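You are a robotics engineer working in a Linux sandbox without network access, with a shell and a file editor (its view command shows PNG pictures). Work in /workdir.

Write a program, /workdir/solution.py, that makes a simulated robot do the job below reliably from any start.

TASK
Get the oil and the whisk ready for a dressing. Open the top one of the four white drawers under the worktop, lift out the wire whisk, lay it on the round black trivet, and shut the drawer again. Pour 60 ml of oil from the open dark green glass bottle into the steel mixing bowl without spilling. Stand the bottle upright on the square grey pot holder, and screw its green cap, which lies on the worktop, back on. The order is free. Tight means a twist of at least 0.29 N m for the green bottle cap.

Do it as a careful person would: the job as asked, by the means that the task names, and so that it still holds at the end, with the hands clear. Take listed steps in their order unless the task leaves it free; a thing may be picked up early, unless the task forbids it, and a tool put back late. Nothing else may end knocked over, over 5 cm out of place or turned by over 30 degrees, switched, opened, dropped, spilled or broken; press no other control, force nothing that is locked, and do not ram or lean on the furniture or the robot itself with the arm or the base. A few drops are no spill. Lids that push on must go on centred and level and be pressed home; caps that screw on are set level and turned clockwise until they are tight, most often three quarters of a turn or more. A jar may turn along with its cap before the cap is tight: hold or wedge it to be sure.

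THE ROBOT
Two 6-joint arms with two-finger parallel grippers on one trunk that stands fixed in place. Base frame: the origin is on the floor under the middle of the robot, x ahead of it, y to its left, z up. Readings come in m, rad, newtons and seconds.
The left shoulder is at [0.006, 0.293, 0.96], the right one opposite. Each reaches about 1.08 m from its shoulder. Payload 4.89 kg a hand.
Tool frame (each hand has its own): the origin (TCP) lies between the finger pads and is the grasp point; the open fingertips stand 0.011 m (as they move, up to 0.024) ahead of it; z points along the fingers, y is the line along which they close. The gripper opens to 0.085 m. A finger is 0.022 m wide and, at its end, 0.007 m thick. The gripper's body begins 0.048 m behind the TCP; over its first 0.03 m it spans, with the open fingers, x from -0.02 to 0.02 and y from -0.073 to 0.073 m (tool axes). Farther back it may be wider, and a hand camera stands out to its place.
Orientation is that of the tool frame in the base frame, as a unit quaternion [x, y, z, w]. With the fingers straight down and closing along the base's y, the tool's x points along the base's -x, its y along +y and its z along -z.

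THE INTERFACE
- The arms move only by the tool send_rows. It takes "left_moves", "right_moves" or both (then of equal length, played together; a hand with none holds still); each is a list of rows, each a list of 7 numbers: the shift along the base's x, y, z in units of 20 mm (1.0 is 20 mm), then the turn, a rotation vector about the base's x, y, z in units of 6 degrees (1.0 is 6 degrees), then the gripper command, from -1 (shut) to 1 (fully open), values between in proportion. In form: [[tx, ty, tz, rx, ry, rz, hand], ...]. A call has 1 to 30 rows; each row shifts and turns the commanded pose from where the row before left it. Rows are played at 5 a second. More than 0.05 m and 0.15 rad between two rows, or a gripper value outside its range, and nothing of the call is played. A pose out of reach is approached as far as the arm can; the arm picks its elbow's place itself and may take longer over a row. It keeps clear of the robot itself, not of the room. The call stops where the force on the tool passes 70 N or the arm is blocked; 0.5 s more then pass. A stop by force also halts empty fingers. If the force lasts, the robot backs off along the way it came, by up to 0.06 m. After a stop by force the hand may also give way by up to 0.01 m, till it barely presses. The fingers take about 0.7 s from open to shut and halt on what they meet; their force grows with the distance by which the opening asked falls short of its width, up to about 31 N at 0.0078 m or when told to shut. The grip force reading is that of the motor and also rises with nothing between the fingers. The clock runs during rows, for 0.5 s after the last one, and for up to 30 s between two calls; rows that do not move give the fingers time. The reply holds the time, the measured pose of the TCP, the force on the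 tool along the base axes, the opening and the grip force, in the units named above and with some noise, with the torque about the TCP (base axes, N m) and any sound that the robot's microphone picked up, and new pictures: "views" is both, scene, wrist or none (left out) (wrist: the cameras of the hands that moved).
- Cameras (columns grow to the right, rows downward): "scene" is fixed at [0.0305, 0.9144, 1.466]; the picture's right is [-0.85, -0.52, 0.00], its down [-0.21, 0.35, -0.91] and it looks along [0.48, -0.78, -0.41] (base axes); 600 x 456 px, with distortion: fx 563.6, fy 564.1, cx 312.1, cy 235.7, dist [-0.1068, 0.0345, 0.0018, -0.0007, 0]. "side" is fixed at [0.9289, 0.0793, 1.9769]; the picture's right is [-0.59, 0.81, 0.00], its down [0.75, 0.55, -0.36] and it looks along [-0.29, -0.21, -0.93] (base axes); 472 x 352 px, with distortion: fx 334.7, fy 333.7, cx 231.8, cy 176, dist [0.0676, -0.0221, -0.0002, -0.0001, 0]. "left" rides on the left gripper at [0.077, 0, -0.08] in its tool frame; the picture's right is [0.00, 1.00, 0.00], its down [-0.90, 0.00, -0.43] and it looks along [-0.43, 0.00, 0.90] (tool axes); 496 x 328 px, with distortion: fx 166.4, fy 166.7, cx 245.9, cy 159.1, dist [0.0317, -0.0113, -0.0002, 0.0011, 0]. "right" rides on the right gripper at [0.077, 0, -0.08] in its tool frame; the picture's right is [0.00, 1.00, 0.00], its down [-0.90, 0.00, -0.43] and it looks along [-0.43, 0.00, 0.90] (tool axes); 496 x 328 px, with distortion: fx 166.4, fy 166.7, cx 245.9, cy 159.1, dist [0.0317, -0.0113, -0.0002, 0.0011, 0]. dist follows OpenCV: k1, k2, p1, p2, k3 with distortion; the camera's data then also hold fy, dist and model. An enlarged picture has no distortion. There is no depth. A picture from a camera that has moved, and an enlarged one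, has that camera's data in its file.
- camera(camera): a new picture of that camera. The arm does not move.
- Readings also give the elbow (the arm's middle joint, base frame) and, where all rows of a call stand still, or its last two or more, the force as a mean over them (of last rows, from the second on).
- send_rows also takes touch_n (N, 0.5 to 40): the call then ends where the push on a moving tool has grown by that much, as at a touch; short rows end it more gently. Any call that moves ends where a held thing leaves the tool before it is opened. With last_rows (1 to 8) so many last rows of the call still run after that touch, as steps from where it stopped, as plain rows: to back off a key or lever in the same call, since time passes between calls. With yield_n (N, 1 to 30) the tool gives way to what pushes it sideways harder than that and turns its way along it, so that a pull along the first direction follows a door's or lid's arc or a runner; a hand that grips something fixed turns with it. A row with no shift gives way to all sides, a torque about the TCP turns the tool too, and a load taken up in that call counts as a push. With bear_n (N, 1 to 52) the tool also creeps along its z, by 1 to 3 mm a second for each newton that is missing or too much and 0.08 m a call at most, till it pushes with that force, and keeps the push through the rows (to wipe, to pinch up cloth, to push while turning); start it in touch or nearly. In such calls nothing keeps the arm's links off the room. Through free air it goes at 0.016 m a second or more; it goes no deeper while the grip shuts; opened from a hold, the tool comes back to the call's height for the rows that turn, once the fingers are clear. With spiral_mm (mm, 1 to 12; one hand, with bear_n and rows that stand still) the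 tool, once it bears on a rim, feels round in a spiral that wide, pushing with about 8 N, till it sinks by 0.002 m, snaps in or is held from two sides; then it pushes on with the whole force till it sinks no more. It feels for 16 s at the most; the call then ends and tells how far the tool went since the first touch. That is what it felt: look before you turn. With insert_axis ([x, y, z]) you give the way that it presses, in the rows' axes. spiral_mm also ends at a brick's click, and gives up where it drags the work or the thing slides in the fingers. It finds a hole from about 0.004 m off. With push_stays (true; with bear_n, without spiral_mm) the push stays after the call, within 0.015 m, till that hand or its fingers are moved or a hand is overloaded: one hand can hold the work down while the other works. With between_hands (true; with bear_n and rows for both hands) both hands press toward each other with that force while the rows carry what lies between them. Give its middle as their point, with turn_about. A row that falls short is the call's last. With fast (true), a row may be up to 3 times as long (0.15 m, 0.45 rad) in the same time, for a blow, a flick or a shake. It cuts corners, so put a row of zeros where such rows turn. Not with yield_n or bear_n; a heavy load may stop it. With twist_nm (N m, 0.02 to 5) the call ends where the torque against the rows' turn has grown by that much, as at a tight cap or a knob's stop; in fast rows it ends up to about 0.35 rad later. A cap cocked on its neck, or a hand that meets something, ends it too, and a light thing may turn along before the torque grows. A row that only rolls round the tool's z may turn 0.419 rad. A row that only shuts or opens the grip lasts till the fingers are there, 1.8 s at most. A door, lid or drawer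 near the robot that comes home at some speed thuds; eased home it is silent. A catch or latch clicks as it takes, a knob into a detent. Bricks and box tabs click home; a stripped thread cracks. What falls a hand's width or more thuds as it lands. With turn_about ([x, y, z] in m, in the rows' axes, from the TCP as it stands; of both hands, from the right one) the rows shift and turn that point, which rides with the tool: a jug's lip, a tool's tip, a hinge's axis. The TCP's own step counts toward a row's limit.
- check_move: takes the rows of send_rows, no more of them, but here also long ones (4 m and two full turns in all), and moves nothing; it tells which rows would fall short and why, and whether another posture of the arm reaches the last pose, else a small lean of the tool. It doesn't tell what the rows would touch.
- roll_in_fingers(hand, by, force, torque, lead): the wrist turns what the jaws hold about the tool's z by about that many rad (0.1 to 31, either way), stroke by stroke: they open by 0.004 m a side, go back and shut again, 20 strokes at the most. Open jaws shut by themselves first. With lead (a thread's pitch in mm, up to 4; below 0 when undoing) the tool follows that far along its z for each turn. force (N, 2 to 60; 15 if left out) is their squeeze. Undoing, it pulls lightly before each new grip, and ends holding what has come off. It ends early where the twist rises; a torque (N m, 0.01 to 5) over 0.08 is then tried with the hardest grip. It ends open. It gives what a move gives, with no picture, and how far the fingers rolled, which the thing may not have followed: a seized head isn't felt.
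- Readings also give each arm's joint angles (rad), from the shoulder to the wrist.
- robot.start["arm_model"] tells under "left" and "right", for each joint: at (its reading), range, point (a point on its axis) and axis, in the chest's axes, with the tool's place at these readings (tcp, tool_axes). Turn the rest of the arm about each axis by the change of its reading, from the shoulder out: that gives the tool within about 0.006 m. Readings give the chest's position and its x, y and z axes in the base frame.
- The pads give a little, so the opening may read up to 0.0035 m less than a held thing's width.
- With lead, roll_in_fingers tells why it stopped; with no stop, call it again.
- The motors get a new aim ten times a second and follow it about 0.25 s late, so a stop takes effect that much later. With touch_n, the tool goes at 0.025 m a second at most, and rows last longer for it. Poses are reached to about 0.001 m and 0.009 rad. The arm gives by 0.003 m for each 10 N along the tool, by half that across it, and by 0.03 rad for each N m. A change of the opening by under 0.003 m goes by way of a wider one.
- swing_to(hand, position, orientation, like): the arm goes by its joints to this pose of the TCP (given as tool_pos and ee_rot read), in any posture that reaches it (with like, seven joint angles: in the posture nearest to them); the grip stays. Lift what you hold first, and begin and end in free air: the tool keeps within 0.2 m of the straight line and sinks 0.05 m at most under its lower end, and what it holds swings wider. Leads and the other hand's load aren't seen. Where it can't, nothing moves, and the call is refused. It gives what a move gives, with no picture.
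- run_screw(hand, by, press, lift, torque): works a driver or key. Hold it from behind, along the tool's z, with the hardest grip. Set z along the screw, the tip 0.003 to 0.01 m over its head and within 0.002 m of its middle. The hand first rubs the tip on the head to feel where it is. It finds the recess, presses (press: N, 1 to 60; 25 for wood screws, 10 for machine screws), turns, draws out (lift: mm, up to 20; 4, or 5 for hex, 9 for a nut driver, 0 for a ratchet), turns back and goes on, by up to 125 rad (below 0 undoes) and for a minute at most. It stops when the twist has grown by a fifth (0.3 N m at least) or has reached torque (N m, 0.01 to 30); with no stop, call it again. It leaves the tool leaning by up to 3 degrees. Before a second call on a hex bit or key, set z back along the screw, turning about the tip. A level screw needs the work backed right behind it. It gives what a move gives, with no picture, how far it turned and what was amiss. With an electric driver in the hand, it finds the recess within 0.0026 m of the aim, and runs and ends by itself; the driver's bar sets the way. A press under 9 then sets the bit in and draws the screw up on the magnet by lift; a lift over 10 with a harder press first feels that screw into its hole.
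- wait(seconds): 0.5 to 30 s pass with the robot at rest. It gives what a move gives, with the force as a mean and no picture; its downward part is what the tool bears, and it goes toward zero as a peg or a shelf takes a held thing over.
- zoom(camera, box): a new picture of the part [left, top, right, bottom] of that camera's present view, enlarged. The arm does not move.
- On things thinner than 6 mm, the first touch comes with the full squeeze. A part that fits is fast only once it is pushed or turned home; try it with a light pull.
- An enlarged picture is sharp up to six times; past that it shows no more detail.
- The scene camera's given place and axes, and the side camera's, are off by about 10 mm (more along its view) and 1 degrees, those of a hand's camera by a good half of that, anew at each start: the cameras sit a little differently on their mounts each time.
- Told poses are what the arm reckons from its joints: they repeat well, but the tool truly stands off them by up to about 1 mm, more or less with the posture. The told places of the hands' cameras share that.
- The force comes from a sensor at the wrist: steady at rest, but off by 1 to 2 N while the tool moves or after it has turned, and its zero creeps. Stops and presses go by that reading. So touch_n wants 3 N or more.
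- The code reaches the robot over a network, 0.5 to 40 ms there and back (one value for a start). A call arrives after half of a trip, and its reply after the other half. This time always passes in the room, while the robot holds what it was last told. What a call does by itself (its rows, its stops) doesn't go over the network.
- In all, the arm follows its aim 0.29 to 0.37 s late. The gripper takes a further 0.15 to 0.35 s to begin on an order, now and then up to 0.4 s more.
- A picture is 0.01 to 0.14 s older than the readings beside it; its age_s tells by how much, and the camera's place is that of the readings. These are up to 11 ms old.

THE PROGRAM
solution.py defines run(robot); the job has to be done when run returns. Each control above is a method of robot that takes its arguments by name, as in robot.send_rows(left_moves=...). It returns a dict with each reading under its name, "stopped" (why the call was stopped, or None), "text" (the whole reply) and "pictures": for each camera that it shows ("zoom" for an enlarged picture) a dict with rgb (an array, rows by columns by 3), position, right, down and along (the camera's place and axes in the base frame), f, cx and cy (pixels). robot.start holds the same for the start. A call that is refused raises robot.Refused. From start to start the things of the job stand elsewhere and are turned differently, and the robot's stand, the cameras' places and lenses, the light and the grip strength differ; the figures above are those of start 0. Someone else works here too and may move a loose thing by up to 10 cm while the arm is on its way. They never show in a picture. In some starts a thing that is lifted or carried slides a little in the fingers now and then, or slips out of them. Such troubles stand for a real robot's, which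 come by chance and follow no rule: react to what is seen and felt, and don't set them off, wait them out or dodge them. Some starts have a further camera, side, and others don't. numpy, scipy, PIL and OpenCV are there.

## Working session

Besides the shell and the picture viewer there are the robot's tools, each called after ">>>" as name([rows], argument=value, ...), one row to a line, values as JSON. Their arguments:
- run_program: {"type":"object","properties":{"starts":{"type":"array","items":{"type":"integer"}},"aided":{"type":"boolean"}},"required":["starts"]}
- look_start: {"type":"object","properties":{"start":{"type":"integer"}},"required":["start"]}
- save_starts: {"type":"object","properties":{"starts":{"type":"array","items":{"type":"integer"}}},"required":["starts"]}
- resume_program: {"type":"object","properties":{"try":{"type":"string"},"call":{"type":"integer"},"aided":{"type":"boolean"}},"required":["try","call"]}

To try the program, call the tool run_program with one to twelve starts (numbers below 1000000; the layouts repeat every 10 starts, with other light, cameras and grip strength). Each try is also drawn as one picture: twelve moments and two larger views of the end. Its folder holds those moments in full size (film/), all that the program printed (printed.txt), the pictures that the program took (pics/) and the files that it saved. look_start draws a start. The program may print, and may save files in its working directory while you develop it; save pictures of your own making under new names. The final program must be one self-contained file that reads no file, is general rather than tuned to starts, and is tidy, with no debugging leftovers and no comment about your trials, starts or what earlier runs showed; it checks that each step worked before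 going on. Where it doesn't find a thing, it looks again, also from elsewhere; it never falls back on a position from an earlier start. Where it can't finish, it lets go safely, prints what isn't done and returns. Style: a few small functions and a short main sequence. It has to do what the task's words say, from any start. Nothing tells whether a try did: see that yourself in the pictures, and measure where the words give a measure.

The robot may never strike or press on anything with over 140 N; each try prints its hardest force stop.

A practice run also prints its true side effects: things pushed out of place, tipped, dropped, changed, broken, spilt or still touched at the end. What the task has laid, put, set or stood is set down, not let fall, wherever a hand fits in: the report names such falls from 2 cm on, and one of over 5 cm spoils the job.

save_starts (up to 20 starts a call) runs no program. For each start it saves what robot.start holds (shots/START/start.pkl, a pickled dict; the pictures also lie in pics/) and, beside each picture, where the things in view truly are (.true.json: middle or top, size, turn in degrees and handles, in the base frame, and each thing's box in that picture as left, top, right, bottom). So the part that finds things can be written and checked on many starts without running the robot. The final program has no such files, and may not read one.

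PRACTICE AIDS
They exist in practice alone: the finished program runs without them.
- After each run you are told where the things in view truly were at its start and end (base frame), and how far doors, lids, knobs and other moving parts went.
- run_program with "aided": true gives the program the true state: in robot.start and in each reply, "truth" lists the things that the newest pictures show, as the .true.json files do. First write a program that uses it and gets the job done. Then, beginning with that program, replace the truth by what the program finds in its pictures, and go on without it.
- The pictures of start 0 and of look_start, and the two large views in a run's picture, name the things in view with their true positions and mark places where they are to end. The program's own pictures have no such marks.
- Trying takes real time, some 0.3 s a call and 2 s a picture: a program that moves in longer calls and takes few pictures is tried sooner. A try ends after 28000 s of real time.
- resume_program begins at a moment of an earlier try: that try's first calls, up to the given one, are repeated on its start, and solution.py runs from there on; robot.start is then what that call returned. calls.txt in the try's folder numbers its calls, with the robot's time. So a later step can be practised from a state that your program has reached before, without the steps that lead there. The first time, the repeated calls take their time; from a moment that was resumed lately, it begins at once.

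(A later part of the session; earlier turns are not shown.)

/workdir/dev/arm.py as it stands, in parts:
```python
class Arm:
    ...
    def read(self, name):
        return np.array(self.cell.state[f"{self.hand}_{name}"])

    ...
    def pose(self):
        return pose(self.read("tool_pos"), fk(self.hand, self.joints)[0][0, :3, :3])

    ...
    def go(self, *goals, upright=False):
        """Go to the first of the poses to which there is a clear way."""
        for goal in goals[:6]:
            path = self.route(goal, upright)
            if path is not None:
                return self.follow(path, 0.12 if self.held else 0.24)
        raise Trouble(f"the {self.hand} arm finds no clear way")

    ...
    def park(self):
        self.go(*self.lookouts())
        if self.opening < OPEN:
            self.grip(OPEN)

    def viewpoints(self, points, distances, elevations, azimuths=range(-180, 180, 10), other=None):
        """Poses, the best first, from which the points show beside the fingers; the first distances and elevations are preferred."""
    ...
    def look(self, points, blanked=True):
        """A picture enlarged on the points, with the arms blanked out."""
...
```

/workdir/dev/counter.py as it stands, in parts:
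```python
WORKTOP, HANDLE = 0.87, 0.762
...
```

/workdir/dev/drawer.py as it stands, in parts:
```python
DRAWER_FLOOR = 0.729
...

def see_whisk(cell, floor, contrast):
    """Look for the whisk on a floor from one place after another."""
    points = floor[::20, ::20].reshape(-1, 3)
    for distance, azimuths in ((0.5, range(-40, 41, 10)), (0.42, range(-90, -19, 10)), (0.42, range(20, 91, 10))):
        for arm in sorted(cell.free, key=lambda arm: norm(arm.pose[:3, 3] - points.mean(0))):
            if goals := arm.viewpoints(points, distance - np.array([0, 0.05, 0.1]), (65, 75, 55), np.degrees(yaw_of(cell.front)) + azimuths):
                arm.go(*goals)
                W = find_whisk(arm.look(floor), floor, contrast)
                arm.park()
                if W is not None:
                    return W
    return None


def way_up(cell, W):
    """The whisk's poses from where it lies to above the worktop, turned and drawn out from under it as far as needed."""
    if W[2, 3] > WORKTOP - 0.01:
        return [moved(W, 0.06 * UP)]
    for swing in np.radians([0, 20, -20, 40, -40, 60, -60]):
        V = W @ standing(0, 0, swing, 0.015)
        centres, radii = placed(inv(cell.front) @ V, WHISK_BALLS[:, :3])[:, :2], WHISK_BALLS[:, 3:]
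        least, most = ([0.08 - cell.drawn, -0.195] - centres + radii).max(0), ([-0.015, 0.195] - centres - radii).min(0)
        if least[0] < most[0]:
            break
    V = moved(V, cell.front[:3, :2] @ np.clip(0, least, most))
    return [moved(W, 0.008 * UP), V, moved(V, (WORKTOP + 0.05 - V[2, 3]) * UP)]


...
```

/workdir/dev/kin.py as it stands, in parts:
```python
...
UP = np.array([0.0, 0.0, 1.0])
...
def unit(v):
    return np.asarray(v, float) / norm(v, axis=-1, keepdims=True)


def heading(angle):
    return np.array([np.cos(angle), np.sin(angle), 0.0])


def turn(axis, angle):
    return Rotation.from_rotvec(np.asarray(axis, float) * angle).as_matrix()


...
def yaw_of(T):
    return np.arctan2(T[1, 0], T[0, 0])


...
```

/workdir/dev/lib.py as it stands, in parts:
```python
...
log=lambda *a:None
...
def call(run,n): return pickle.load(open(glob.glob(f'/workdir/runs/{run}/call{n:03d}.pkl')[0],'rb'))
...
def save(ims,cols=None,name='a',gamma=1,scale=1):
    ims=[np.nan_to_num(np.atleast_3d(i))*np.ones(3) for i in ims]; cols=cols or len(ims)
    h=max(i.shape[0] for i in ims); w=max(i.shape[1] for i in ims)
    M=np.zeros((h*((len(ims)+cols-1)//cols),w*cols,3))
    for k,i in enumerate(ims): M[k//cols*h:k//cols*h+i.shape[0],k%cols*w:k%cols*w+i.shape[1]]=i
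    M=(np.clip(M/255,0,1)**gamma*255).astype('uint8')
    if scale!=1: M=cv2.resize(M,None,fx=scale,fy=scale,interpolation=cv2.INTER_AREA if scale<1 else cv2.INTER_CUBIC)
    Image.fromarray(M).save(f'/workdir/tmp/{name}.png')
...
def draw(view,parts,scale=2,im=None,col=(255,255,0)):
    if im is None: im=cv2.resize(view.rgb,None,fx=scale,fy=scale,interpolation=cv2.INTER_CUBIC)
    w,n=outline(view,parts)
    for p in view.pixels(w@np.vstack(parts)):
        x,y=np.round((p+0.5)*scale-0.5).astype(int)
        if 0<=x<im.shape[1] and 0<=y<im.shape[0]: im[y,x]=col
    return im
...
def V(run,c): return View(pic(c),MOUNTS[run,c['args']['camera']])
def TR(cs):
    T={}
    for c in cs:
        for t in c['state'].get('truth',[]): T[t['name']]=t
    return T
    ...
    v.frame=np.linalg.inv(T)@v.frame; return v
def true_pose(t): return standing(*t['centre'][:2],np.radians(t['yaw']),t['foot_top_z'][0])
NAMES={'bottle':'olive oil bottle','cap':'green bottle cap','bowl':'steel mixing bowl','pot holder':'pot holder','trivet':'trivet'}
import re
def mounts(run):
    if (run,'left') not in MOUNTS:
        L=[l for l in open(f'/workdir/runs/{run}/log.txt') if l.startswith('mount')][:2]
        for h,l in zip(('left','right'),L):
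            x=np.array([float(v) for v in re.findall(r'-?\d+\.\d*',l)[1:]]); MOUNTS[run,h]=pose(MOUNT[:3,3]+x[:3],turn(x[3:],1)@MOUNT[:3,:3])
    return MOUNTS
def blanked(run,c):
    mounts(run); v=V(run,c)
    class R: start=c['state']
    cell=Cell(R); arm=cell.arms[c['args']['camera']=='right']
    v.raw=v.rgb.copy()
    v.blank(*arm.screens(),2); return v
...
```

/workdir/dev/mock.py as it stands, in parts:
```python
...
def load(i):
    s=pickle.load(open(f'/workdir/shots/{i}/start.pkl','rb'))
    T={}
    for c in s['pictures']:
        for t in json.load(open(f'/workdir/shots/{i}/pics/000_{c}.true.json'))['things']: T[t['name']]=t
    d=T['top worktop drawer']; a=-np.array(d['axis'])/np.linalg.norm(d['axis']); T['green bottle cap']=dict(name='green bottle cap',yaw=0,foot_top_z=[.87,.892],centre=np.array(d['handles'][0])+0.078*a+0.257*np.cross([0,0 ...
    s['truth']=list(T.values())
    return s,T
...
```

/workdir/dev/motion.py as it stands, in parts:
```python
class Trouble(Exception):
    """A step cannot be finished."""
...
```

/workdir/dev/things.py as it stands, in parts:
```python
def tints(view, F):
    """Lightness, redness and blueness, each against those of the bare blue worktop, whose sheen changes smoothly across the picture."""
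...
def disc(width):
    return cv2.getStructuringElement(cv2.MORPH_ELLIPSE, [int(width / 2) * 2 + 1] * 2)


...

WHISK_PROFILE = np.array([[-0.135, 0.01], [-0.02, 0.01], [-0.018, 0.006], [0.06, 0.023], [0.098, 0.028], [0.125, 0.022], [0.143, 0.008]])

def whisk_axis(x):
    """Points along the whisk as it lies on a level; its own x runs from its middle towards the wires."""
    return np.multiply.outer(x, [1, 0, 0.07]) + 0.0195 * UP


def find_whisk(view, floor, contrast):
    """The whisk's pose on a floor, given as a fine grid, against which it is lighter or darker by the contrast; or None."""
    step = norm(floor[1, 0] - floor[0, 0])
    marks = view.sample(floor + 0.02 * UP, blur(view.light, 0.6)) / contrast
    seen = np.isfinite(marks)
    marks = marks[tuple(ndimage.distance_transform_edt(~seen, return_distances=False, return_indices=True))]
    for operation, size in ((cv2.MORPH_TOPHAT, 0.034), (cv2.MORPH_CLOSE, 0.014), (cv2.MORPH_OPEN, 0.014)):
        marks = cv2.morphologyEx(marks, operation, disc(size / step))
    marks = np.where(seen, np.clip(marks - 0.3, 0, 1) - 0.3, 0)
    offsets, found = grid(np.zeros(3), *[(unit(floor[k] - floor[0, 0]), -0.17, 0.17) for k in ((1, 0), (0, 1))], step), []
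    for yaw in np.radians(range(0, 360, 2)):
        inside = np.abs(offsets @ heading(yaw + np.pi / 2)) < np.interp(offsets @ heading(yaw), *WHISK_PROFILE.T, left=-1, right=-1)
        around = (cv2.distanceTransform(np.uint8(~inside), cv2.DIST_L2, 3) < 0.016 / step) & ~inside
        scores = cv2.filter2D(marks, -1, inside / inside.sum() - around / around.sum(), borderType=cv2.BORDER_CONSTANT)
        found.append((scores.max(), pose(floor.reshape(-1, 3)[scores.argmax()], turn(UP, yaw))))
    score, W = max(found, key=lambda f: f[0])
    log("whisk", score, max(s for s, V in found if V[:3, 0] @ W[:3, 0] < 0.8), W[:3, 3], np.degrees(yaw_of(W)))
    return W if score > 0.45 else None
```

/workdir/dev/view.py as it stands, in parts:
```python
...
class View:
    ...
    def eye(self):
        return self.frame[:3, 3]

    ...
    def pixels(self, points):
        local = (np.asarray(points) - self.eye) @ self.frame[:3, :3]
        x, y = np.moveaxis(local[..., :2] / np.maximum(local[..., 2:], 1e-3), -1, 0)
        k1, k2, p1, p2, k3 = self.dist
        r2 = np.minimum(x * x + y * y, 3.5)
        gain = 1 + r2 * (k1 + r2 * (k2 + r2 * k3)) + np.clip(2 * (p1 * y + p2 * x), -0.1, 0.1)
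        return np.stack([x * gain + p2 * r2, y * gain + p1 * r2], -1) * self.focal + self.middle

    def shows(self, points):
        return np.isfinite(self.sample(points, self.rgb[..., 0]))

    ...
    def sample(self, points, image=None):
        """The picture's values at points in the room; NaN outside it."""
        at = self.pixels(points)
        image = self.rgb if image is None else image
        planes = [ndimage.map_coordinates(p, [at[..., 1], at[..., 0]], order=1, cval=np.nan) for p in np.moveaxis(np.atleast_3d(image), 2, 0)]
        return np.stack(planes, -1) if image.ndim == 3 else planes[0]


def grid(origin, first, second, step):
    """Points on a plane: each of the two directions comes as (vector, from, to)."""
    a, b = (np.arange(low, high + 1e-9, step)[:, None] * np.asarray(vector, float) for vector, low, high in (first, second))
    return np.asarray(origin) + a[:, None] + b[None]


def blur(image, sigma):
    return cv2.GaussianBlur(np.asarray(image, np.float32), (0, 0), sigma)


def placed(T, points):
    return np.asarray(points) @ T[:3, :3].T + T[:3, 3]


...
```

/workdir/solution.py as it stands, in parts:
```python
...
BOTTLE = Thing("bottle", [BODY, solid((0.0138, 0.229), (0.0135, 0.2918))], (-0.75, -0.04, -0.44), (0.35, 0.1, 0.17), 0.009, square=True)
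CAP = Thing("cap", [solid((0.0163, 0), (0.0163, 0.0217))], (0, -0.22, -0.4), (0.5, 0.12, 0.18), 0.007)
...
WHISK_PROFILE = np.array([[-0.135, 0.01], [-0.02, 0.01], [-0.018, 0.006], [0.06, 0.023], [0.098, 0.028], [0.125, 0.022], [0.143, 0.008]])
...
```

```bash
cd /workdir/dev && cat > mkw.py <<'E'
from lib import *
D=pickle.load(open('/workdir/tmp/data11.pkl','rb')); W=[]
for run in D:
    F=D[run]['F']; k=0
    for f in sorted(glob.glob(f'/workdir/runs/{run}/call*.pkl')):
        n=int(f[-7:-4])
        if not 30<n<135: continue
        c=call(run,n); T=TR([c])
        if 'whisk' not in T or 'camera' not in c['args']: continue
        t=T['whisk']; v=blanked(run,c); P=true_pose(t); ax=placed(P,whisk_axis(np.linspace(-.13,.13,10)))
        if v.shows(ax).mean()<.6 or np.ptp(v.pixels(ax),axis=0).max()<70: continue
        if abs(P[2,3]-.729)<.003: W.append((run,n,'drawer',T['top worktop drawer']['now'],P))
        elif abs(P[2,3]-.885)<.003 and k<2: W.append((run,n,'top',0,P)); k+=1
pickle.dump(W,open('/workdir/tmp/whisk.pkl','wb')); print(len(W),sum(w[2]=='top' for w in W))
E
python3 mkw.py; cat > t.py <<'E'
from lib import *
import lib,sys
from multiprocessing import Pool
D=pickle.load(open('/workdir/tmp/data11.pkl','rb')); W=pickle.load(open('/workdir/tmp/whisk.pkl','rb'))
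def wmarks(view,floor):
    step = norm(floor[1, 0] - floor[0, 0])
    light=view.light
    fine=np.abs(blur(light,0.7)-blur(light,1.6))
    fine=view.sample(floor + 0.02 * UP, blur(fine,1.0))
    seen=np.isfinite(fine)
    marks=np.clip(np.nan_to_num(fine-1.5*np.nanmedian(fine))/GAIN,0,1)
    for operation in (cv2.MORPH_CLOSE, cv2.MORPH_OPEN):
        marks = cv2.morphologyEx(marks, operation, disc(0.016 / step))
    return np.where(seen,marks-0.3,0)
GAIN=float(sys.argv[1])
def fw(view,floor):
    marks=wmarks(view,floor); step=.002
    offsets, found = grid(np.zeros(3), *[(unit(floor[k] - floor[0, 0]), -0.17, 0.17) for k in ((1, 0), (0, 1))], step), []
    for yaw in np.radians(range(0, 360, 2)):
        inside = np.abs(offsets @ heading(yaw + np.pi / 2)) < np.interp(offsets @ heading(yaw), *WHISK_PROFILE.T, left=-1, right=-1)
        around = (cv2.distanceTransform(np.uint8(~inside), cv2.DIST_L2, 3) < 0.016 / step) & ~inside
        scores = cv2.filter2D(marks, -1, inside / inside.sum() - around / around.sum(), borderType=cv2.BORDER_CONSTANT)
        found.append((scores.max(), pose(floor.reshape(-1, 3)[scores.argmax()], turn(UP, yaw))))
    score, W = max(found, key=lambda f: f[0])
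    return score,max(s for s, V in found if V[:3, 0] @ W[:3, 0] < 0.8),W,marks
def one(w):
    run,n,kind,out,P=w; F=D[run]['F']; v=blanked(run,call(run,n))
    floor=placed(F,grid([-out, 0, DRAWER_FLOOR], ([1, 0, 0], 0.06, min(0.51, out + 0.07)), ([0, 1, 0], -0.21, 0.21), 0.002) if kind=='drawer' else grid((WORKTOP+.015) * UP, ([1, 0, 0], 0.02, 0.34), ([0, 1, 0], -0.3, 0.3), 0.002))
    s,s2,Q,m=fw(v,floor); e=inv(P)@Q
    return f"{run[1:3]}_{run[9:]}_{n}",kind,s,s2,e[0,3]*1000,placed(e,[-.05,0,0])[1]*1000,np.degrees(yaw_of(e)),m,v.sample(floor+.02*UP)
cv2.setNumThreads(1)
with Pool(2) as p: R=p.map(one,W)
for kind in ('drawer','top'):
    r=[x for x in R if x[1]==kind]; a=np.array([x[2:7] for x in r])
    print(kind,len(a),'score',np.percentile(a[:,0],[0,10,50]).round(2),'ratio',np.percentile(a[:,0]/a[:,1],[0,10,50]).round(2),'along',np.percentile(a[:,2],[0,10,50,90,100]).round(),'across',np.percentile(abs(a[:,3]),[50,90,100]).round(1),'yaw',np.percentile(abs(a[:,4]),[50,90,100]).round(1))
bad=sorted([x for x in R if x[1]==sys.argv[2]],key=lambda x:x[2]-x[3]-(abs(x[4])>25))[:6]
print([(x[0],*np.round(x[2:7],2).tolist()) for x in bad])
save([i for x in bad for i in (x[8],(x[7]+.3)*255)],4)
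E
python3 t.py 0.015 drawer
```

```text
83 16
drawer 67 score [0.   0.02 0.52] ratio [nan nan nan] along [-382. -219.   -5.  223.  303.] across [  6.8 190.3 352.5] yaw [  6.  169.8 176. ]
top 16 score [0.34 0.38 0.44] ratio [1.01 1.01 1.04] along [-164.  -97.   41.  151.  181.] across [ 64.7 163.6 192.3] yaw [ 45. 135. 175.]
[('11_35_83', 0.0, 0.0, -381.54, -149.96, -68.0), ('11_36_96', 0.0, 0.0, 303.26, -177.08, 81.0), ('11_36_120', 0.12, 0.12, 190.16, -189.07, -155.0), ('11_36_121', 0.0, 0.0, 303.26, -177.08, 81.0), ('11_36_127', 0.0, 0.0, 303.26, -177.08, 81.0), ('11_36_132', 0.0, 0.0, 303.26, -177.08, 81.0)]/workdir/dev/t.py:11: RuntimeWarning: All-NaN slice encountered
  marks=np.clip(np.nan_to_num(fine-1.5*np.nanmedian(fine))/GAIN,0,1)
/workdir/dev/t.py:11: RuntimeWarning: All-NaN slice encountered
  marks=np.clip(np.nan_to_num(fine-1.5*np.nanmedian(fine))/GAIN,0,1)
/workdir/dev/t.py:35: RuntimeWarning: invalid value encountered in divide
  print(kind,len(a),'score',np.percentile(a[:,0],[0,10,50]).round(2),'ratio',np.percentile(a[:,0]/a[:,1],[0,10,50]).round(2),'along',np.percentile(a[:,2],[0,10,50,90,100]).round(),'across',np.percentile(abs(a[:,3]),[50,90,100]).round(1),'yaw',np.percentile(abs(a[:,4]),[50,90,100]).round(1))
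```

View /workdir/tmp/a.png

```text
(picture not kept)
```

```bash
cd /workdir/dev && sed -i "s/if abs(P\[2,3\]-.729)<.003: W/if abs(P[2,3]-.729)<.003 and T['top worktop drawer']['now']>.25 and unit(v.eye-P[:3,3])[2]>.6 and norm(v.eye-P[:3,3])>.17: W/" mkw.py && python3 mkw.py && python3 t.py 0.015 drawer
```

```text
61 16
drawer 45 score [0.41 0.48 0.54] ratio [1.   1.01 1.23] along [-303.  -41.   -5.    4.  117.] across [  3.5  21.  312.6] yaw [  2. 174. 176.]
top 16 score [0.34 0.38 0.44] ratio [1.01 1.01 1.04] along [-164.  -97.   41.  151.  181.] across [ 64.7 163.6 192.3] yaw [ 45. 135. 175.]
[('11_31_52', 0.48, 0.48, 57.36, 312.62, -38.0), ('11_34_53', 0.47, 0.47, 116.91, -141.45, -101.0), ('11_36_54', 0.52, 0.51, -39.46, 2.35, -0.0), ('11_38_72', 0.41, 0.4, -101.94, 6.84, -6.0), ('11_35_67', 0.52, 0.5, -42.45, -9.53, 2.0), ('10_24_66', 0.54, 0.53, -302.55, -127.44, 75.0)]
```

View /workdir/tmp/a.png

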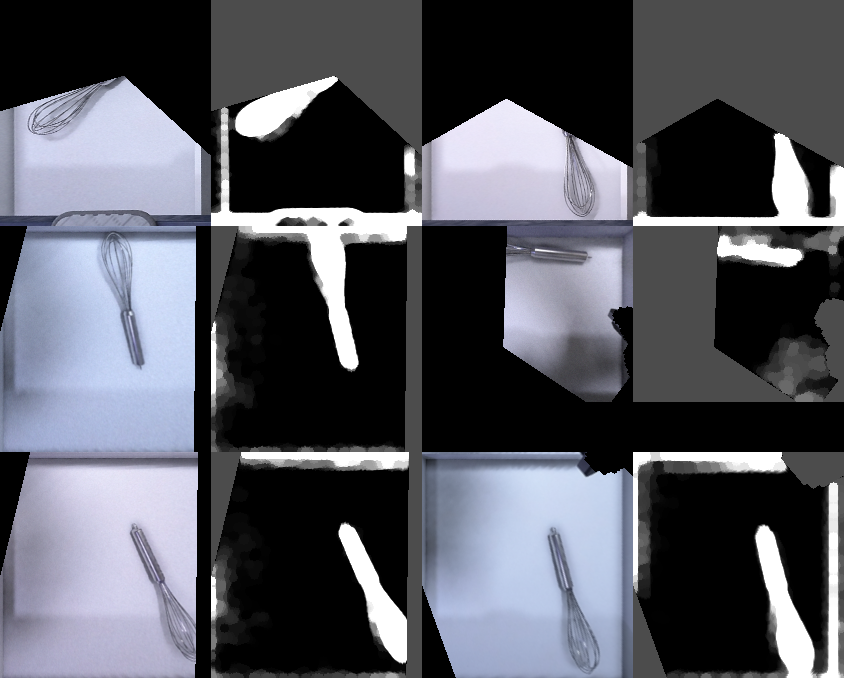

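```bash
cd /workdir/dev && python3 - <<'E'
s=open('t.py').read()
a=s.index('def wmarks'); b=s.index('GAIN=float')
s=s[:a]+'''def wmarks(view,floor):
    step = norm(floor[1, 0] - floor[0, 0])
    light=view.light; top=floor[0,0,2]>.8; contrast=.45 if top else -.15
    fine=np.abs(blur(light,0.7)-blur(light,1.6))
    fine=view.sample(floor + 0.02 * UP, blur(fine,0.8))
    seen=np.isfinite(fine)
    marks = view.sample(floor + 0.02 * UP, blur(view.light, 0.6)) / contrast
    marks = marks[tuple(ndimage.distance_transform_edt(~np.isfinite(marks), return_distances=False, return_indices=True))]
    old=np.clip(cv2.morphologyEx(marks,cv2.MORPH_TOPHAT,disc(.034/step))-.3,0,1)
    new=np.clip(np.nan_to_num(fine-2*np.nanmedian(fine))/GAIN,0,1)
    marks=eval(sys.argv[3])
    if not top:
        for z in (floor[0,0,2],.83):
            p=placed(inv(FF[0]),view.eye+(floor+.02*UP-view.eye)*(z-view.eye[2])/(floor[0,0,2]+.02-view.eye[2]))
            seen&=(p[...,0]>.062-FF[1])&(abs(p[...,1])<.205)&((p[...,0]<-.005)|(z<.8))
    marks=marks*seen
    for operation in (cv2.MORPH_CLOSE, cv2.MORPH_OPEN):
        marks = cv2.morphologyEx(marks, operation, disc(0.016 / step))
    return np.where(seen,marks-0.3,0)
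FF=[0,0]
'''+s[b:]
s=s.replace("    s,s2,Q,m=fw","    FF[:]=F,out\n    s,s2,Q,m=fw")
open('t.py','w').write(s)
E
for m in old "(old+new)/2" "new" ; do echo $m; python3 t.py 0.02 drawer "$m"; done
```

```text
old
drawer 45 score [0.41 0.49 0.65] ratio [1.01 1.09 1.35] along [-117.  -60.    0.    8.   19.] across [ 2.5  7.1 15.5] yaw [  2. 110. 180.]
top 16 score [0.35 0.36 0.43] ratio [1.01 1.02 1.09] along [-245.  -62.   33.  166.  204.] across [ 61.8 143.  145.7] yaw [ 43.  141.5 177. ]
[('11_30_54', 0.47, 0.45, -117.31, 4.29, -1.0), ('11_33_51', 0.54, 0.49, -36.66, -10.27, 3.0), ('11_38_72', 0.5, 0.4, -110.25, 10.14, -6.0), ('11_38_61', 0.51, 0.4, -106.09, 8.49, -6.0), ('11_38_58', 0.49, 0.38, -79.33, 2.49, -8.0), ('11_38_69', 0.49, 0.37, -75.17, -0.89, -6.0)]
(old+new)/2
drawer 45 score [0.44 0.46 0.59] ratio [1.04 1.16 1.39] along [-116.  -14.   -1.    7.   15.] across [ 1.5  7.  15.9] yaw [  1.    3.6 180. ]
top 16 score [0.29 0.34 0.39] ratio [1.   1.01 1.07] along [-162. -107.    9.  132.  177.] across [ 64.3 135.6 170.5] yaw [ 44.  136.5 175. ]
[('11_30_54', 0.47, 0.45, -115.7, 10.21, -3.0), ('11_33_51', 0.53, 0.49, -49.28, -7.78, 1.0), ('11_38_72', 0.44, 0.38, -108.09, 6.58, -4.0), ('11_38_61', 0.45, 0.38, -105.92, 4.76, -4.0), ('11_42_56', 0.48, 0.45, 15.49, -9.29, 180.0), ('11_34_58', 0.55, 0.48, 12.01, -3.26, 3.0)]
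new
drawer 45 score [0.42 0.48 0.57] ratio [1.02 1.05 1.33] along [-116.  -31.   -6.    3.   16.] across [ 2.9 14.9 18. ] yaw [  2. 172. 178.]
top 16 score [0.33 0.39 0.44] ratio [1.01 1.02 1.05] along [-164.  -96.   41.  151.  181.] across [ 61.6 154.9 168.3] yaw [ 60.5 162.  175. ]
[('11_33_51', 0.53, 0.52, -50.4, -3.43, -1.0), ('11_30_54', 0.49, 0.47, -115.56, 14.77, -5.0), ('11_38_61', 0.42, 0.4, -101.94, 6.84, -6.0), ('10_29_57', 0.55, 0.51, -35.7, -0.99, -0.0), ('11_33_56', 0.54, 0.5, -37.39, 0.39, 1.0), ('11_38_72', 0.42, 0.4, 7.04, -6.8, 178.0)]
```

View /workdir/tmp/a.png

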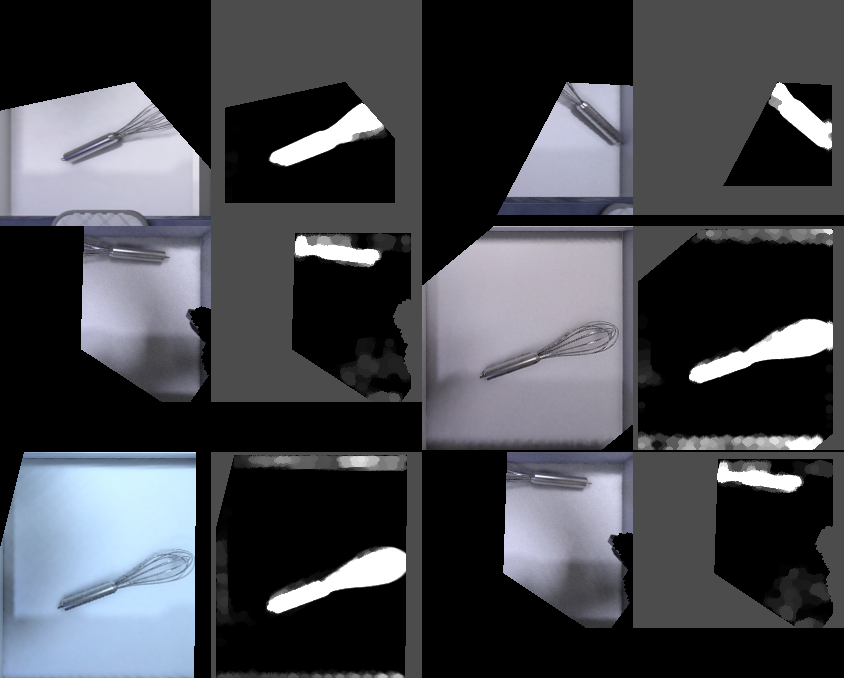

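```bash
cd /workdir/dev && python3 t.py 0.02 top "old" | tail -1
```

```text
[('11_33_73', 0.37, 0.37, 203.69, 145.67, -123.0), ('11_33_74', 0.4, 0.4, 128.38, -48.13, 37.0), ('11_34_74', 0.36, 0.35, 42.97, -3.16, 157.0), ('11_34_75', 0.37, 0.36, 49.68, 72.35, -113.0), ('11_37_72', 0.36, 0.33, -79.64, 7.31, -33.0), ('11_37_73', 0.42, 0.39, -245.33, -88.13, 43.0)]
```

View /workdir/tmp/a.png

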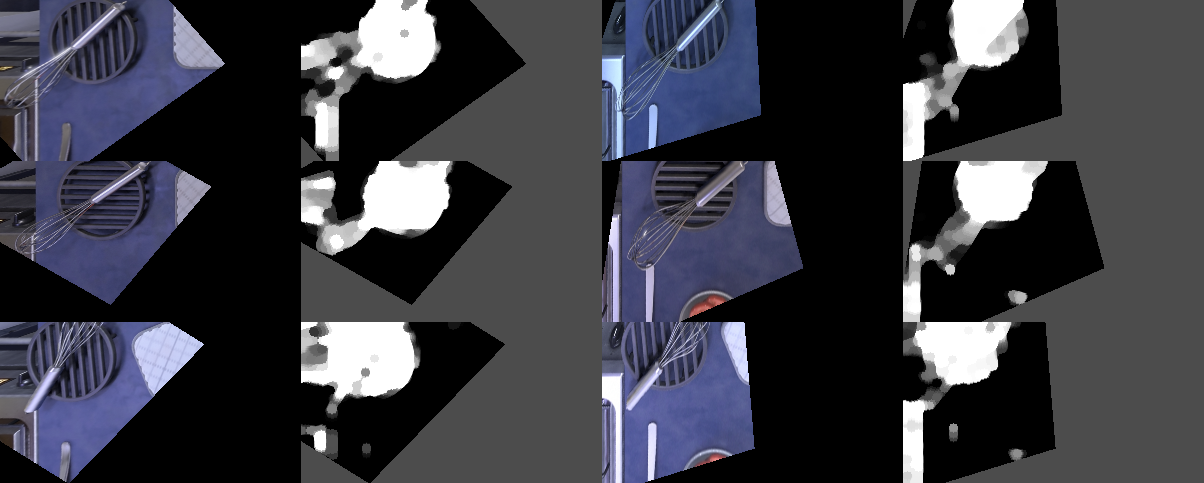

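```bash
cd /workdir/dev && python3 - <<'E'
s=open('t.py').read()
s=s.replace("    if not top:\n","    if top: marks=np.nan_to_num(np.clip(view.sample(floor+.015*UP,cv2.dilate(tints(view,FF[0])@[4,0,-2],disc(3)))-.6,0,1))\n    if not top and len(sys.argv)>4:\n").replace("-0.3, 0.3), 0.002))","-0.27, 0.3), 0.002))")
s=s.replace("x[2]-x[3]-(abs(x[4])>25))","x[2]-x[3]-(abs(x[4])>25)-(abs(x[6])>10))")
open('t.py','w').write(s)
E
python3 t.py 0.02 drawer "(old+new)/2";python3 t.py 0.02 top "(old+new)/2" | tail -1
```

```text
drawer 45 score [0.44 0.46 0.57] ratio [1.03 1.16 1.4 ] along [-116.  -12.   -1.    9.   42.] across [ 1.6  6.9 15.9] yaw [  1.    3.6 180. ]
top 16 score [0.35 0.43 0.56] ratio [1.01 1.11 1.28] along [-63. -28.   0.  18.  20.] across [3.9 6.2 9.5] yaw [1.  5.5 9. ]
[('11_30_54', 0.46, 0.45, -115.7, 10.21, -3.0), ('11_42_56', 0.48, 0.45, 15.49, -9.29, 180.0), ('11_33_51', 0.53, 0.49, -49.28, -7.78, 1.0), ('10_27_71', 0.44, 0.36, 2.47, 2.39, -178.0), ('11_38_72', 0.45, 0.38, -103.93, 4.93, -4.0), ('11_38_61', 0.47, 0.38, -105.92, 4.76, -4.0)]
[('11_30_74', 0.47, 0.46, -62.54, -5.26, 9.0), ('11_37_73', 0.62, 0.48, -35.09, -5.39, -5.0), ('10_32_90', 0.44, 0.4, -2.23, -2.9, 1.0), ('11_42_79', 0.47, 0.42, -0.85, 0.12, 3.0), ('11_30_75', 0.35, 0.3, -10.13, -1.39, 1.0), ('10_23_101', 0.45, 0.4, 17.08, -3.16, -1.0)]
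```

View /workdir/tmp/a.png

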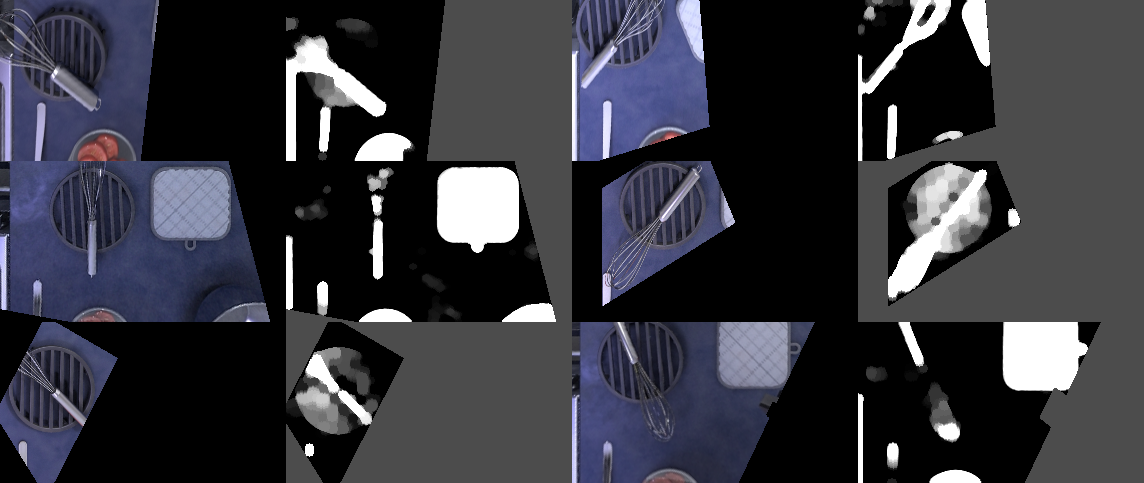

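```bash
cd /workdir/dev && python3 - <<'E'
s=open('things.py').read()
a=s.index('def find_whisk')
s=s[:a]+'''def whisk_marks(view, F, floor):
    """How much each point of a floor looks like the whisk: light on the worktop, dark and finely lined in the white drawer."""
    points = floor + 0.02 * UP
    light = view.sample(points, blur(view.light, 0.6))
    seen = np.isfinite(light)
    if floor[0, 0, 2] >= WORKTOP:
        marks = np.clip(view.sample(points, cv2.dilate(tints(view, F) @ [4, 0, -2], disc(3))) - 0.7, 0, 1)
    else:
        light = light[tuple(ndimage.distance_transform_edt(~seen, return_distances=False, return_indices=True))]
        lined = view.sample(points, blur(np.abs(blur(view.light, 0.7) - blur(view.light, 1.6)), 0.8))
        marks = np.clip([cv2.morphologyEx(light, cv2.MORPH_BLACKHAT, disc(17)) / 0.15 - 0.3, (lined - 2 * np.nanmedian(lined)) / 0.02], 0, 1).mean(0)
    marks = cv2.morphologyEx(cv2.morphologyEx(np.nan_to_num(marks), cv2.MORPH_CLOSE, disc(8)), cv2.MORPH_OPEN, disc(8))
    return seen * (marks - 0.3)


def find_whisk(view, F, floor):
    """How well the whisk shows on a floor, given as a fine grid, and its pose."""
    marks, offsets, found = whisk_marks(view, F, floor), grid(np.zeros(3), (F[:3, 0], -0.17, 0.17), (F[:3, 1], -0.17, 0.17), FINE), []
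    for yaw in np.radians(range(0, 360, 2)):
        inside = np.abs(offsets @ heading(yaw + np.pi / 2)) < np.interp(offsets @ heading(yaw), *WHISK_PROFILE.T, left=-1, right=-1)
        around = cv2.dilate(np.uint8(inside), disc(16)) - inside
        scores = cv2.filter2D(marks, -1, inside / inside.sum() - around / around.sum(), borderType=cv2.BORDER_CONSTANT)
        found.append((scores.max(), pose(floor.reshape(-1, 3)[scores.argmax()], turn(UP, yaw))))
    log("whisk", *max(found, key=lambda f: f[0])[:1], max(found, key=lambda f: f[0])[1][:3, 3], np.degrees(yaw_of(max(found, key=lambda f: f[0])[1])))
    return max(found, key=lambda f: f[0])
'''
s=s.replace("WHISK_PROFILE = ","FINE = 0.002\nWHISK_PROFILE = ")
open('things.py','w').write(s)
E
cat > t.py <<'E'
from lib import *
import lib,sys
from multiprocessing import Pool
D=pickle.load(open('/workdir/tmp/data11.pkl','rb')); W=pickle.load(open('/workdir/tmp/whisk.pkl','rb'))
for run in D:
    W+=[(run,n,'notop',0,np.eye(4)) for n in D[run]['over']]
    for f in sorted(glob.glob(f'/workdir/runs/{run}/call*.pkl')):
        n=int(f[-7:-4])
        if 60<n<135:
            c=call(run,n); T=TR([c])
            if 'camera' in c['args'] and 'whisk' in T and T['whisk']['centre'][2]>.85 and T.get('top worktop drawer',{'now':0})['now']>.25: W.append((run,n,'nodrawer',T['top worktop drawer']['now'],np.eye(4)))
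def one(w):
    run,n,kind,out,P=w; F=D[run]['F']; v=blanked(run,call(run,n))
    floor=placed(F,grid([-out, 0, DRAWER_FLOOR], ([1, 0, 0], 0.06, min(0.51, out + 0.07)), ([0, 1, 0], -0.21, 0.21), 0.002) if 'drawer' in kind else grid((WORKTOP+.01) * UP, ([1, 0, 0], 0.02, 0.32), ([0, 1, 0], -0.25, 0.3), 0.002))
    if v.shows(floor).mean()<(.8 if kind=='drawer' else .3): return
    s,Q=find_whisk(v,F,floor); e=inv(P)@Q
    return f"{run[1:3]}_{run[9:]}_{n}",kind,s,e[0,3]*1000,placed(e,[-.05,0,0])[1]*1000,np.degrees(yaw_of(e))
cv2.setNumThreads(1)
with Pool(2) as p: R=[r for r in p.map(one,W) if r]
for kind in ('drawer','top','nodrawer','notop'):
    r=[x for x in R if x[1]==kind]; a=np.array([x[2:6] for x in r])
    if len(a): print(kind,len(a),'score',np.percentile(a[:,0],[0,10,50,90,100]).round(2),'along',np.percentile(a[:,1],[0,10,50,90,100]).round(),'across',np.percentile(abs(a[:,2]),[50,90,100]).round(1),'yaw',np.percentile(abs(a[:,3]),[50,90,100]).round(1))
E
python3 t.py
```

```text
drawer 21 score [0.51 0.56 0.63 0.77 0.84] along [-10.  -7.   1.   5.   8.] across [1.1 5.4 7.3] yaw [2. 2. 3.]
top 15 score [0.41 0.42 0.56 0.74 0.76] along [-64. -39.  -0.  15.  17.] across [3.2 6.6 8.5] yaw [ 1.   6.6 11. ]
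nodrawer 81 score [0.21 0.25 0.4  0.52 0.53] along [396. 498. 581. 739. 872.] across [197.1 236.2 317.5] yaw [ 46. 132. 170.]
notop 40 score [0.39 0.4  0.42 0.44 0.5 ] along [ 614.  711.  822.  918. 1048.] across [205.7 391.4 524.9] yaw [134. 166. 170.]
```

```bash
cd /workdir/dev && python3 - <<'E'
s=open('things.py').read()
s=s.replace('''/ 0.02], 0, 1).mean(0)
''','''/ 0.02], 0, 1).mean(0)
        eye, spots = placed(inv(F), view.eye), placed(inv(F), points)
        for rise, shade in ((-0.02, 0), (0.07, 0), (0.12, 0.07)):
            a, u, _ = np.moveaxis(spots + (eye - spots) * rise / (eye - spots)[..., 2:], 2, 0)
            seen &= a < 0 if shade else (a > spots[0, 0, 0]) & (np.abs(u) < 0.205)
''').replace("np.nan_to_num(marks), cv2.MORPH_CLOSE, disc(8))","seen * np.nan_to_num(marks), cv2.MORPH_CLOSE, disc(8))")
s=s.replace('''        inside = np.abs(offsets @ heading(yaw + np.pi / 2)) < np''','''        across = offsets @ heading(yaw + np.pi / 2)
        inside = np.abs(across) < np''')
s=s.replace('''        scores = cv2.filter2D(marks, -1, inside / inside.sum() - around / around.sum(), borderType=cv2.BORDER_CONSTANT)
''','''        on, left, right = (cv2.filter2D(marks, -1, part / part.sum(), borderType=cv2.BORDER_CONSTANT) for part in (inside, around * (across > 0), around * (across < 0)))
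        scores = on - np.maximum(left, right)
''')
open('things.py','w').write(s)
E
time python3 t.py
```

```text
drawer 21 score [0.43 0.46 0.62 0.75 0.83] along [-8. -7.  2.  5.  6.] across [2.5 7.3 7.7] yaw [2. 3. 5.]
top 15 score [0.4  0.41 0.54 0.73 0.76] along [-65. -39.  -0.  16.  17.] across [ 3.2  7.4 11.2] yaw [ 1.   6.6 11. ]
nodrawer 81 score [0.05 0.07 0.29 0.37 0.51] along [358. 360. 597. 693. 798.] across [ 58.9 284.4 367.3] yaw [120. 156. 162.]
notop 40 score [0.24 0.25 0.3  0.38 0.48] along [ 607.  672.  927. 1097. 1176.] across [189.7 464.6 477.8] yaw [ 45.  141.6 180. ]
real	2m42.937s
user	5m1.616s
sys	0m0.741s
```

```bash
cd /workdir/dev && python3 - <<'E'
s=open('things.py').read()
a=s.index("        eye, spots = placed"); b=s.index("    marks = cv2.morphologyEx(cv2.morph")
s=s[:a]+s[b:]
s=s.replace("seen * np.nan_to_num(marks), cv2","np.nan_to_num(marks), cv2").replace('''        across = offsets @ heading(yaw + np.pi / 2)
        inside = np.abs(across) < np''','''        inside = np.abs(offsets @ heading(yaw + np.pi / 2)) < np''')
a=s.index("        on, left, right"); b=s.index("        found.append((scores.max(), pose(floor")
s=s[:a]+"        scores = cv2.filter2D(marks, -1, inside / inside.sum() - around / around.sum(), borderType=cv2.BORDER_CONSTANT)\n"+s[b:]
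open('things.py','w').write(s)
s=open('drawer.py').read()
a=s.index('def see_whisk'); b=s.index('def way_up')
s=s[:a]+'''def whisk_floors(cell):
    """Where the whisk may lie: in the drawer or, later, on the worktop above it."""
    drawer = grid([-cell.drawn, 0, DRAWER_FLOOR], ([1, 0, 0], 0.06, min(0.51, cell.drawn + 0.07)), ([0, 1, 0], -0.21, 0.21), FINE)
    worktop = grid(WORKTOP * UP, ([1, 0, 0], 0.02, 0.32), ([0, 1, 0], -0.25, 0.3), FINE)
    return placed(cell.front, drawer), placed(cell.front, worktop)


def see_whisk(cell):
    """Look for the whisk from one place after another till it shows clearly."""
    found = [(0.42, None)]
    for azimuths, floor in product((range(-40, 41, 10), range(-90, -19, 10), range(20, 91, 10)), whisk_floors(cell)):
        points = floor[::20, ::20].reshape(-1, 3)
        for arm in sorted(cell.free, key=lambda arm: norm(arm.pose[:3, 3] - points.mean(0))):
            if goals := arm.viewpoints(points, (0.5, 0.45, 0.4, 0.34), (65, 75, 55), np.degrees(yaw_of(cell.front)) + azimuths):
                arm.go(*goals)
                found.append(find_whisk(arm.look(floor), cell.front, floor))
                arm.park()
                break
        score, W = max(found, key=lambda f: f[0])
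        if score > 0.54:
            break
    if W is None:
        raise Trouble("the whisk isn't to be seen")
    return W


'''+s[b:]
open('drawer.py','w').write(s)
E
./lg 011_start31 186 240 200 | sed 's/foot_top_z/z/g; s/centre: //g; s/green bottle //; s/olive oil //'
```

```text
#186 208.6 send l 5 [0.6624 0.2564 0.948] [0.4 -0.1 -0.3] [0.0 0.03 -0.02] 0.0333 
#187 215.5 send l 30 [0.8032 0.3728 1.349] [-2.9 -3.6 0.1] [0.37 -0.27 0.28] 0.0333 
#188 219.4 send l 16 [0.7773 0.1453 1.2302] [-4.2 -10.1 1.6] [1.35 -0.49 0.29] 0.0333 
#189 223.3 send r 16 [0.6332 0.0748 1.0052] [-2.7 -2.1 1.0] [0.06 -0.04 0.1] 0.0851 
bottle 1 0.52 0.75 [0.7783 0.1418 0.4682 1.    ] 0.53
#191 224.9 send r 3 [0.7035 0.1041 1.0058] [-3.3 -1.8 1.4] [-0.02 -0.03 0.02] 0.0851 
bottle 1 0.51 0.72 [0.7799 0.1409 0.353  1.0002] 0.51
#193 230.8 send r 25 [0.772 0.1381 1.0058] [0.4 -0.1 0.4] [0.02 0.06 0.01] 0.0851 
#194 232.9 send r 1 [0.772 0.138 1.0059] [-0.2 -0.2 0.3] [0.02 -0.01 0.02] 0.0696 
capfit [-0.      0.0022 -0.0006] 0.2696834972500801 [0.7785 0.1419 1.2018] {cap [0.777 0.144 1.214] yaw: -145.0 tilt: 0 z: [1.203 1.225]}
#196 234.2 send l 2 [0.7774 0.1435 1.2313] [-4.7 -9.2 1.6] [1.25 -0.56 0.28] 0.0333 
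#197 235.2 wait l 0 [0.7775 0.1435 1.2314] [-4.1 -9.6 1.6] [1.32 -0.48 0.27] 0.0333 
#199 237.9 send l 10 [0.7751 0.1405 1.2297] [-1.8 -3.9 0.8] [0.51 -0.19 0.19] 0.0333 
#200 238.9 wait l 0 [0.7751 0.1403 1.2298] [-1.9 -3.9 0.7] [0.5 -0.2 0.2] 0.0333 
#202 241.6 send l 10 [0.7757 0.138 1.2309] [1.0 2.0 -0.5] [-0.25 0.09 -0.05] 0.0333 
#203 242.6 wait l 0 [0.7757 0.1382 1.2309] [1.1 2.2 -0.3] [-0.29 0.12 -0.06] 0.0333 
mouthfit [-0.0003 -0.0015 -0.0002] 0.2436747959587309 [0.7796 0.1394 1.1723] {bottle [0.778 0.141 1.026] yaw: 110.0 tilt: 1 z: [0.879 1.173]}
#205 244.8 send l 5 [0.7776 0.137 1.2058] [1.0 2.1 0.3] [-0.3 0.13 -0.05] 0.0333 
#206 246.9 send l 19 [0.7773 0.1367 1.1997] [0.3 -0.3 0.9] [0.06 -0.01 0.0] 0.0333 stopped in row 8 (left hand): the force on the tool changed by as much as was asked; the commanded pose now lies on t
sunk 0.0008841019978584885
#207 264.2 send l 5 [0.7778 0.136 1.1995] [-1.2 1.2 7.5] [0.19 -0.03 -0.01] 0.0333  the left tool went since the first touch: [0.0007 -0.0009 0.0]
sunk 0.0010841019978584665
#208 266.8 send l 10 [0.7759 0.1373 1.1993] [-3.5 -2.1 8.9] [0.49 -0.15 0.17] 0.0333 
#209 269.5 send l 10 [0.776 0.139 1.1993] [-3.3 -2.9 7.4] [0.49 -0.11 0.2] 0.0333 
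#210 272.1 send l 10 [0.7758 0.1408 1.1991] [-3.6 -3.5 7.3] [0.5 -0.07 0.2] 0.0333 
#211 274.8 send l 10 [0.7777 0.1425 1.1944] [-5.0 -3.7 0.6] [0.33 -0.12 0.11] 0.0333 
#212 275.8 wait l 0 [0.7777 0.1426 1.1944] [-4.6 -3.6 0.9] [0.33 -0.08 0.09] 0.0333 
{cap [0.778 0.142 1.178] yaw: -144.0 tilt: 0 z: [1.167 1.189]} {bottle [0.779 0.141 1.027] yaw: 110.0 tilt: 1 z: [0.88 1.173]}
#214 277.1 send l 1 [0.7777 0.1426 1.1944] [-0.8 -2.8 0.4] [0.37 -0.09 0.06] 0.05 
#215 280.9 send l 16 [0.7776 0.1356 1.1947] [3.9 9.1 -1.4] [-1.16 0.43 -0.23] 0.05 
#216 282.8 send l 1 [0.7773 0.1368 1.1964] [0.3 11.3 0.6] [-1.17 0.5 -0.2] 0.0329 
#217 285.5 send l 10 [0.7761 0.1388 1.1958] [-4.5 -1.6 3.6] [0.41 -0.12 0.15] 0.0329 
#218 288.2 send l 10 [0.7762 0.1399 1.1952] [-4.8 -2.0 2.7] [0.42 -0.13 0.19] 0.0329 
#219 290.9 send l 10 [0.7774 0.1414 1.1951] [-4.1 -2.9 1.6] [0.53 -0.02 0.17] 0.0329 
#220 293.6 send l 10 [0.7788 0.1425 1.1949] [-5.2 -3.1 1.2] [0.51 -0.09 0.13] 0.0329 
#221 294.6 wait l 0 [0.7789 0.1425 1.195] [-4.6 -3.2 0.7] [0.5 -0.08 0.11] 0.0329 
{cap [0.779 0.141 1.167] yaw: 96.0 tilt: 0 z: [1.156 1.178]} {bottle [0.779 0.14 1.027] yaw: 110.0 tilt: 0 z: [0.881 1.173]}
#223 296.4 send l 1 [0.7785 0.1425 1.1949] [-1.1 -2.6 0.5] [0.37 -0.14 0.08] 0.05 
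#224 300.2 send l 16 [0.7777 0.1365 1.1956] [4.4 9.1 -1.2] [-1.12 0.5 -0.21] 0.05 
#225 302.3 send l 1 [0.7772 0.1374 1.1967] [1.5 11.4 1.8] [-1.13 0.45 -0.21] 0.0333 
#226 305.0 send l 10 [0.7768 0.1389 1.1964] [-3.9 -1.4 3.2] [0.36 -0.07 0.14] 0.0333 
#227 307.6 send l 10 [0.7768 0.1403 1.196] [-4.0 -2.6 2.4] [0.53 -0.11 0.22] 0.0333 
#228 310.3 send l 10 [0.7773 0.1413 1.1955] [-4.4 -2.4 3.1] [0.49 -0.1 0.19] 0.0333 
#229 312.9 send l 10 [0.7794 0.1424 1.1955] [-4.7 -3.2 3.0] [0.42 -0.03 0.11] 0.0333 
#230 313.9 wait l 0 [0.7793 0.1424 1.1955] [-4.9 -2.9 2.2] [0.38 -0.08 0.11] 0.0333 
{cap [0.779 0.141 1.166] yaw: -23.0 tilt: 0 z: [1.155 1.177]} {bottle [0.779 0.14 1.027] yaw: 110.0 tilt: 0 z: [0.881 1.173]}
#232 316.1 send l 1 [0.7782 0.1423 1.1953] [-0.9 -2.7 0.3] [0.36 -0.09 0.06] 0.05 
#233 319.9 send l 16 [0.7791 0.1367 1.195] [4.0 9.1 -1.4] [-1.13 0.44 -0.22] 0.05 
#234 321.4 send l 1 [0.7784 0.1372 1.1964] [1.4 11.8 0.9] [-1.05 0.5 -0.19] 0.0329 
#235 324.2 send l 10 [0.7775 0.1381 1.1959] [-1.7 -1.5 0.9] [0.28 -0.07 0.06] 0.0329 stopped in row 8 (left hand): the torque grew by the amount asked; the commanded pose is now the measured one stopp
TROUBLE the left arm fell short: stopped in row 8 (left hand): the torque grew by the amount asked; the commanded pose is now the measured one
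#236 325.6 send l 1 [0.7775 0.138 1.1959] [-0.9 -1.9 0.6] [0.24 -0.07 0.07] 0.0549 
#237 326.9 send l 3 [0.7774 0.138 1.2313] [-1.6 -2.2 0.0] [0.28 -0.2 0.07] 0.0549 
#238 329.8 send l 11 [0.4205 0.3001 1.3598] [-2.4 -3.5 0.7] [0.41 -0.23 0.25] 0.0549 
#239 331.2 send l 1 [0.4205 0.3001 1.3598] [-2.7 -3.1 0.5] [0.38 -0.28 0.22] 0.0851 
bottle 1 0.61 0.77 [0.7787 0.1402 0.3457 0.9999] 0.44
cap 1 0.02 0.49 [ 0.6976  0.1507 -0.0706  1.0001] 0.01
cap 1 0.11 0.3 [0.7801 0.1113 0.1505 1.    ] 0.08
cap 1 0.11 0.31 [0.7942 0.1049 0.056  0.9999] 0.13
```

```bash
cd /workdir/dev && grep -h -B1 "^capfit\|^mouthfit\|^sunk" ../runs/011_start3[368]/log.txt | grep -v "^--" | sed "s/'size': [^]]*], //g; s/'name': //g; s/'//g; s/, / /g" | cut -c1-190; python3 - <<'E'
from lib import *
ims=[]
for run in ['011_start31','011_start33','011_start38']:
    L=open(f'/workdir/runs/{run}/log.txt').read().split('\n'); k=[i for i,l in enumerate(L) if l.startswith('capfit')][0]; n=int(L[k-1].split()[0][1:])
    c=call(run,n); mounts(run); v=V(run,c); T=TR([c])
    ims.append(draw(v,[placed(true_pose(T['green bottle cap']),CAP.corners)],1))
    c=call(run,n+6); v=V(run,c); T=TR([c])
    ims.append(draw(v,[placed(true_pose(T['olive oil bottle']),BOTTLE.parts[1])],1))
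save(ims,2,gamma=.6)
E
```

```text
#193 zoom left [192 160 302 233]
capfit [0.     0.0025 0.0003] 0.7819173898299535 [0.741  0.1125 1.2034] {green bottle cap centre: [0.74 0.111 1.214] yaw: -15.0 tilt: 0 foot_top_z: [1.203 1.225]}
#202 zoom left [201 117 297 181]
mouthfit [-0.0001 -0.0012 -0.0001] 0.2634712135129505 [0.7386 0.1085 1.1724] {olive oil bottle centre: [0.739 0.11 1.026] yaw: -25.0 tilt: 1 foot_top_z: [0.879 1.173]}
#204 257.7 send l 19 [0.7387 0.1077 1.1998] [0.2 -0.3 -0.1] [0.03 -0.02 0.02] 0.0332 stopped in row 7 (left hand): the force on the tool changed by as much as was asked; the commanded pose n
sunk -0.0005344453566147322
#171 zoom left [186 167 296 240]
capfit [ 0.     -0.0009  0.0005] 0.38907827317714694 [0.806  0.092  1.2034] {green bottle cap centre: [0.806 0.094 1.215] yaw: 177.0 tilt: 1 foot_top_z: [1.204 1.226]}
#180 zoom left [182  96 300 174]
mouthfit [ 0.003  -0.001  -0.0003] 0.3565483586324586 [0.8087 0.0918 1.1722] {olive oil bottle centre: [0.807 0.094 1.026] yaw: -20.0 tilt: 1 foot_top_z: [0.879 1.173]}
#182 302.0 send l 19 [0.7988 0.0896 1.1981] [0.2 -0.1 0.8] [0.0 0.03 -0.01] 0.0328 stopped in row 9 (left hand): the force on the tool changed by as much as was asked; the commanded pose now
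sunk 0.0011049179009643417
#248 zoom right [199 171 298 236]
capfit [ 0.0023 -0.0027 -0.    ] 0.8113877133528391 [ 0.7526 -0.0892  1.2023] {green bottle cap centre: [0.753 -0.089 1.213] yaw: 156.0 tilt: 0 foot_top_z: [1.202 1.224]}
#257 zoom right [192 104 300 175]
mouthfit [0.0017 0.0028 0.0002] 0.24566685765981675 [ 0.7528 -0.086   1.1727] {olive oil bottle centre: [0.753 -0.087 1.026] yaw: -101.0 tilt: 1 foot_top_z: [0.88 1.173]}
#259 297.7 send r 18 [0.7482 -0.0972 1.2002] [0.9 -0.2 0.9] [0.04 0.07 0.04] 0.0328 stopped in row 7 (right hand): the force on the tool changed by as much as was asked; the commanded pose n
sunk 4.540631127003536e-05
```

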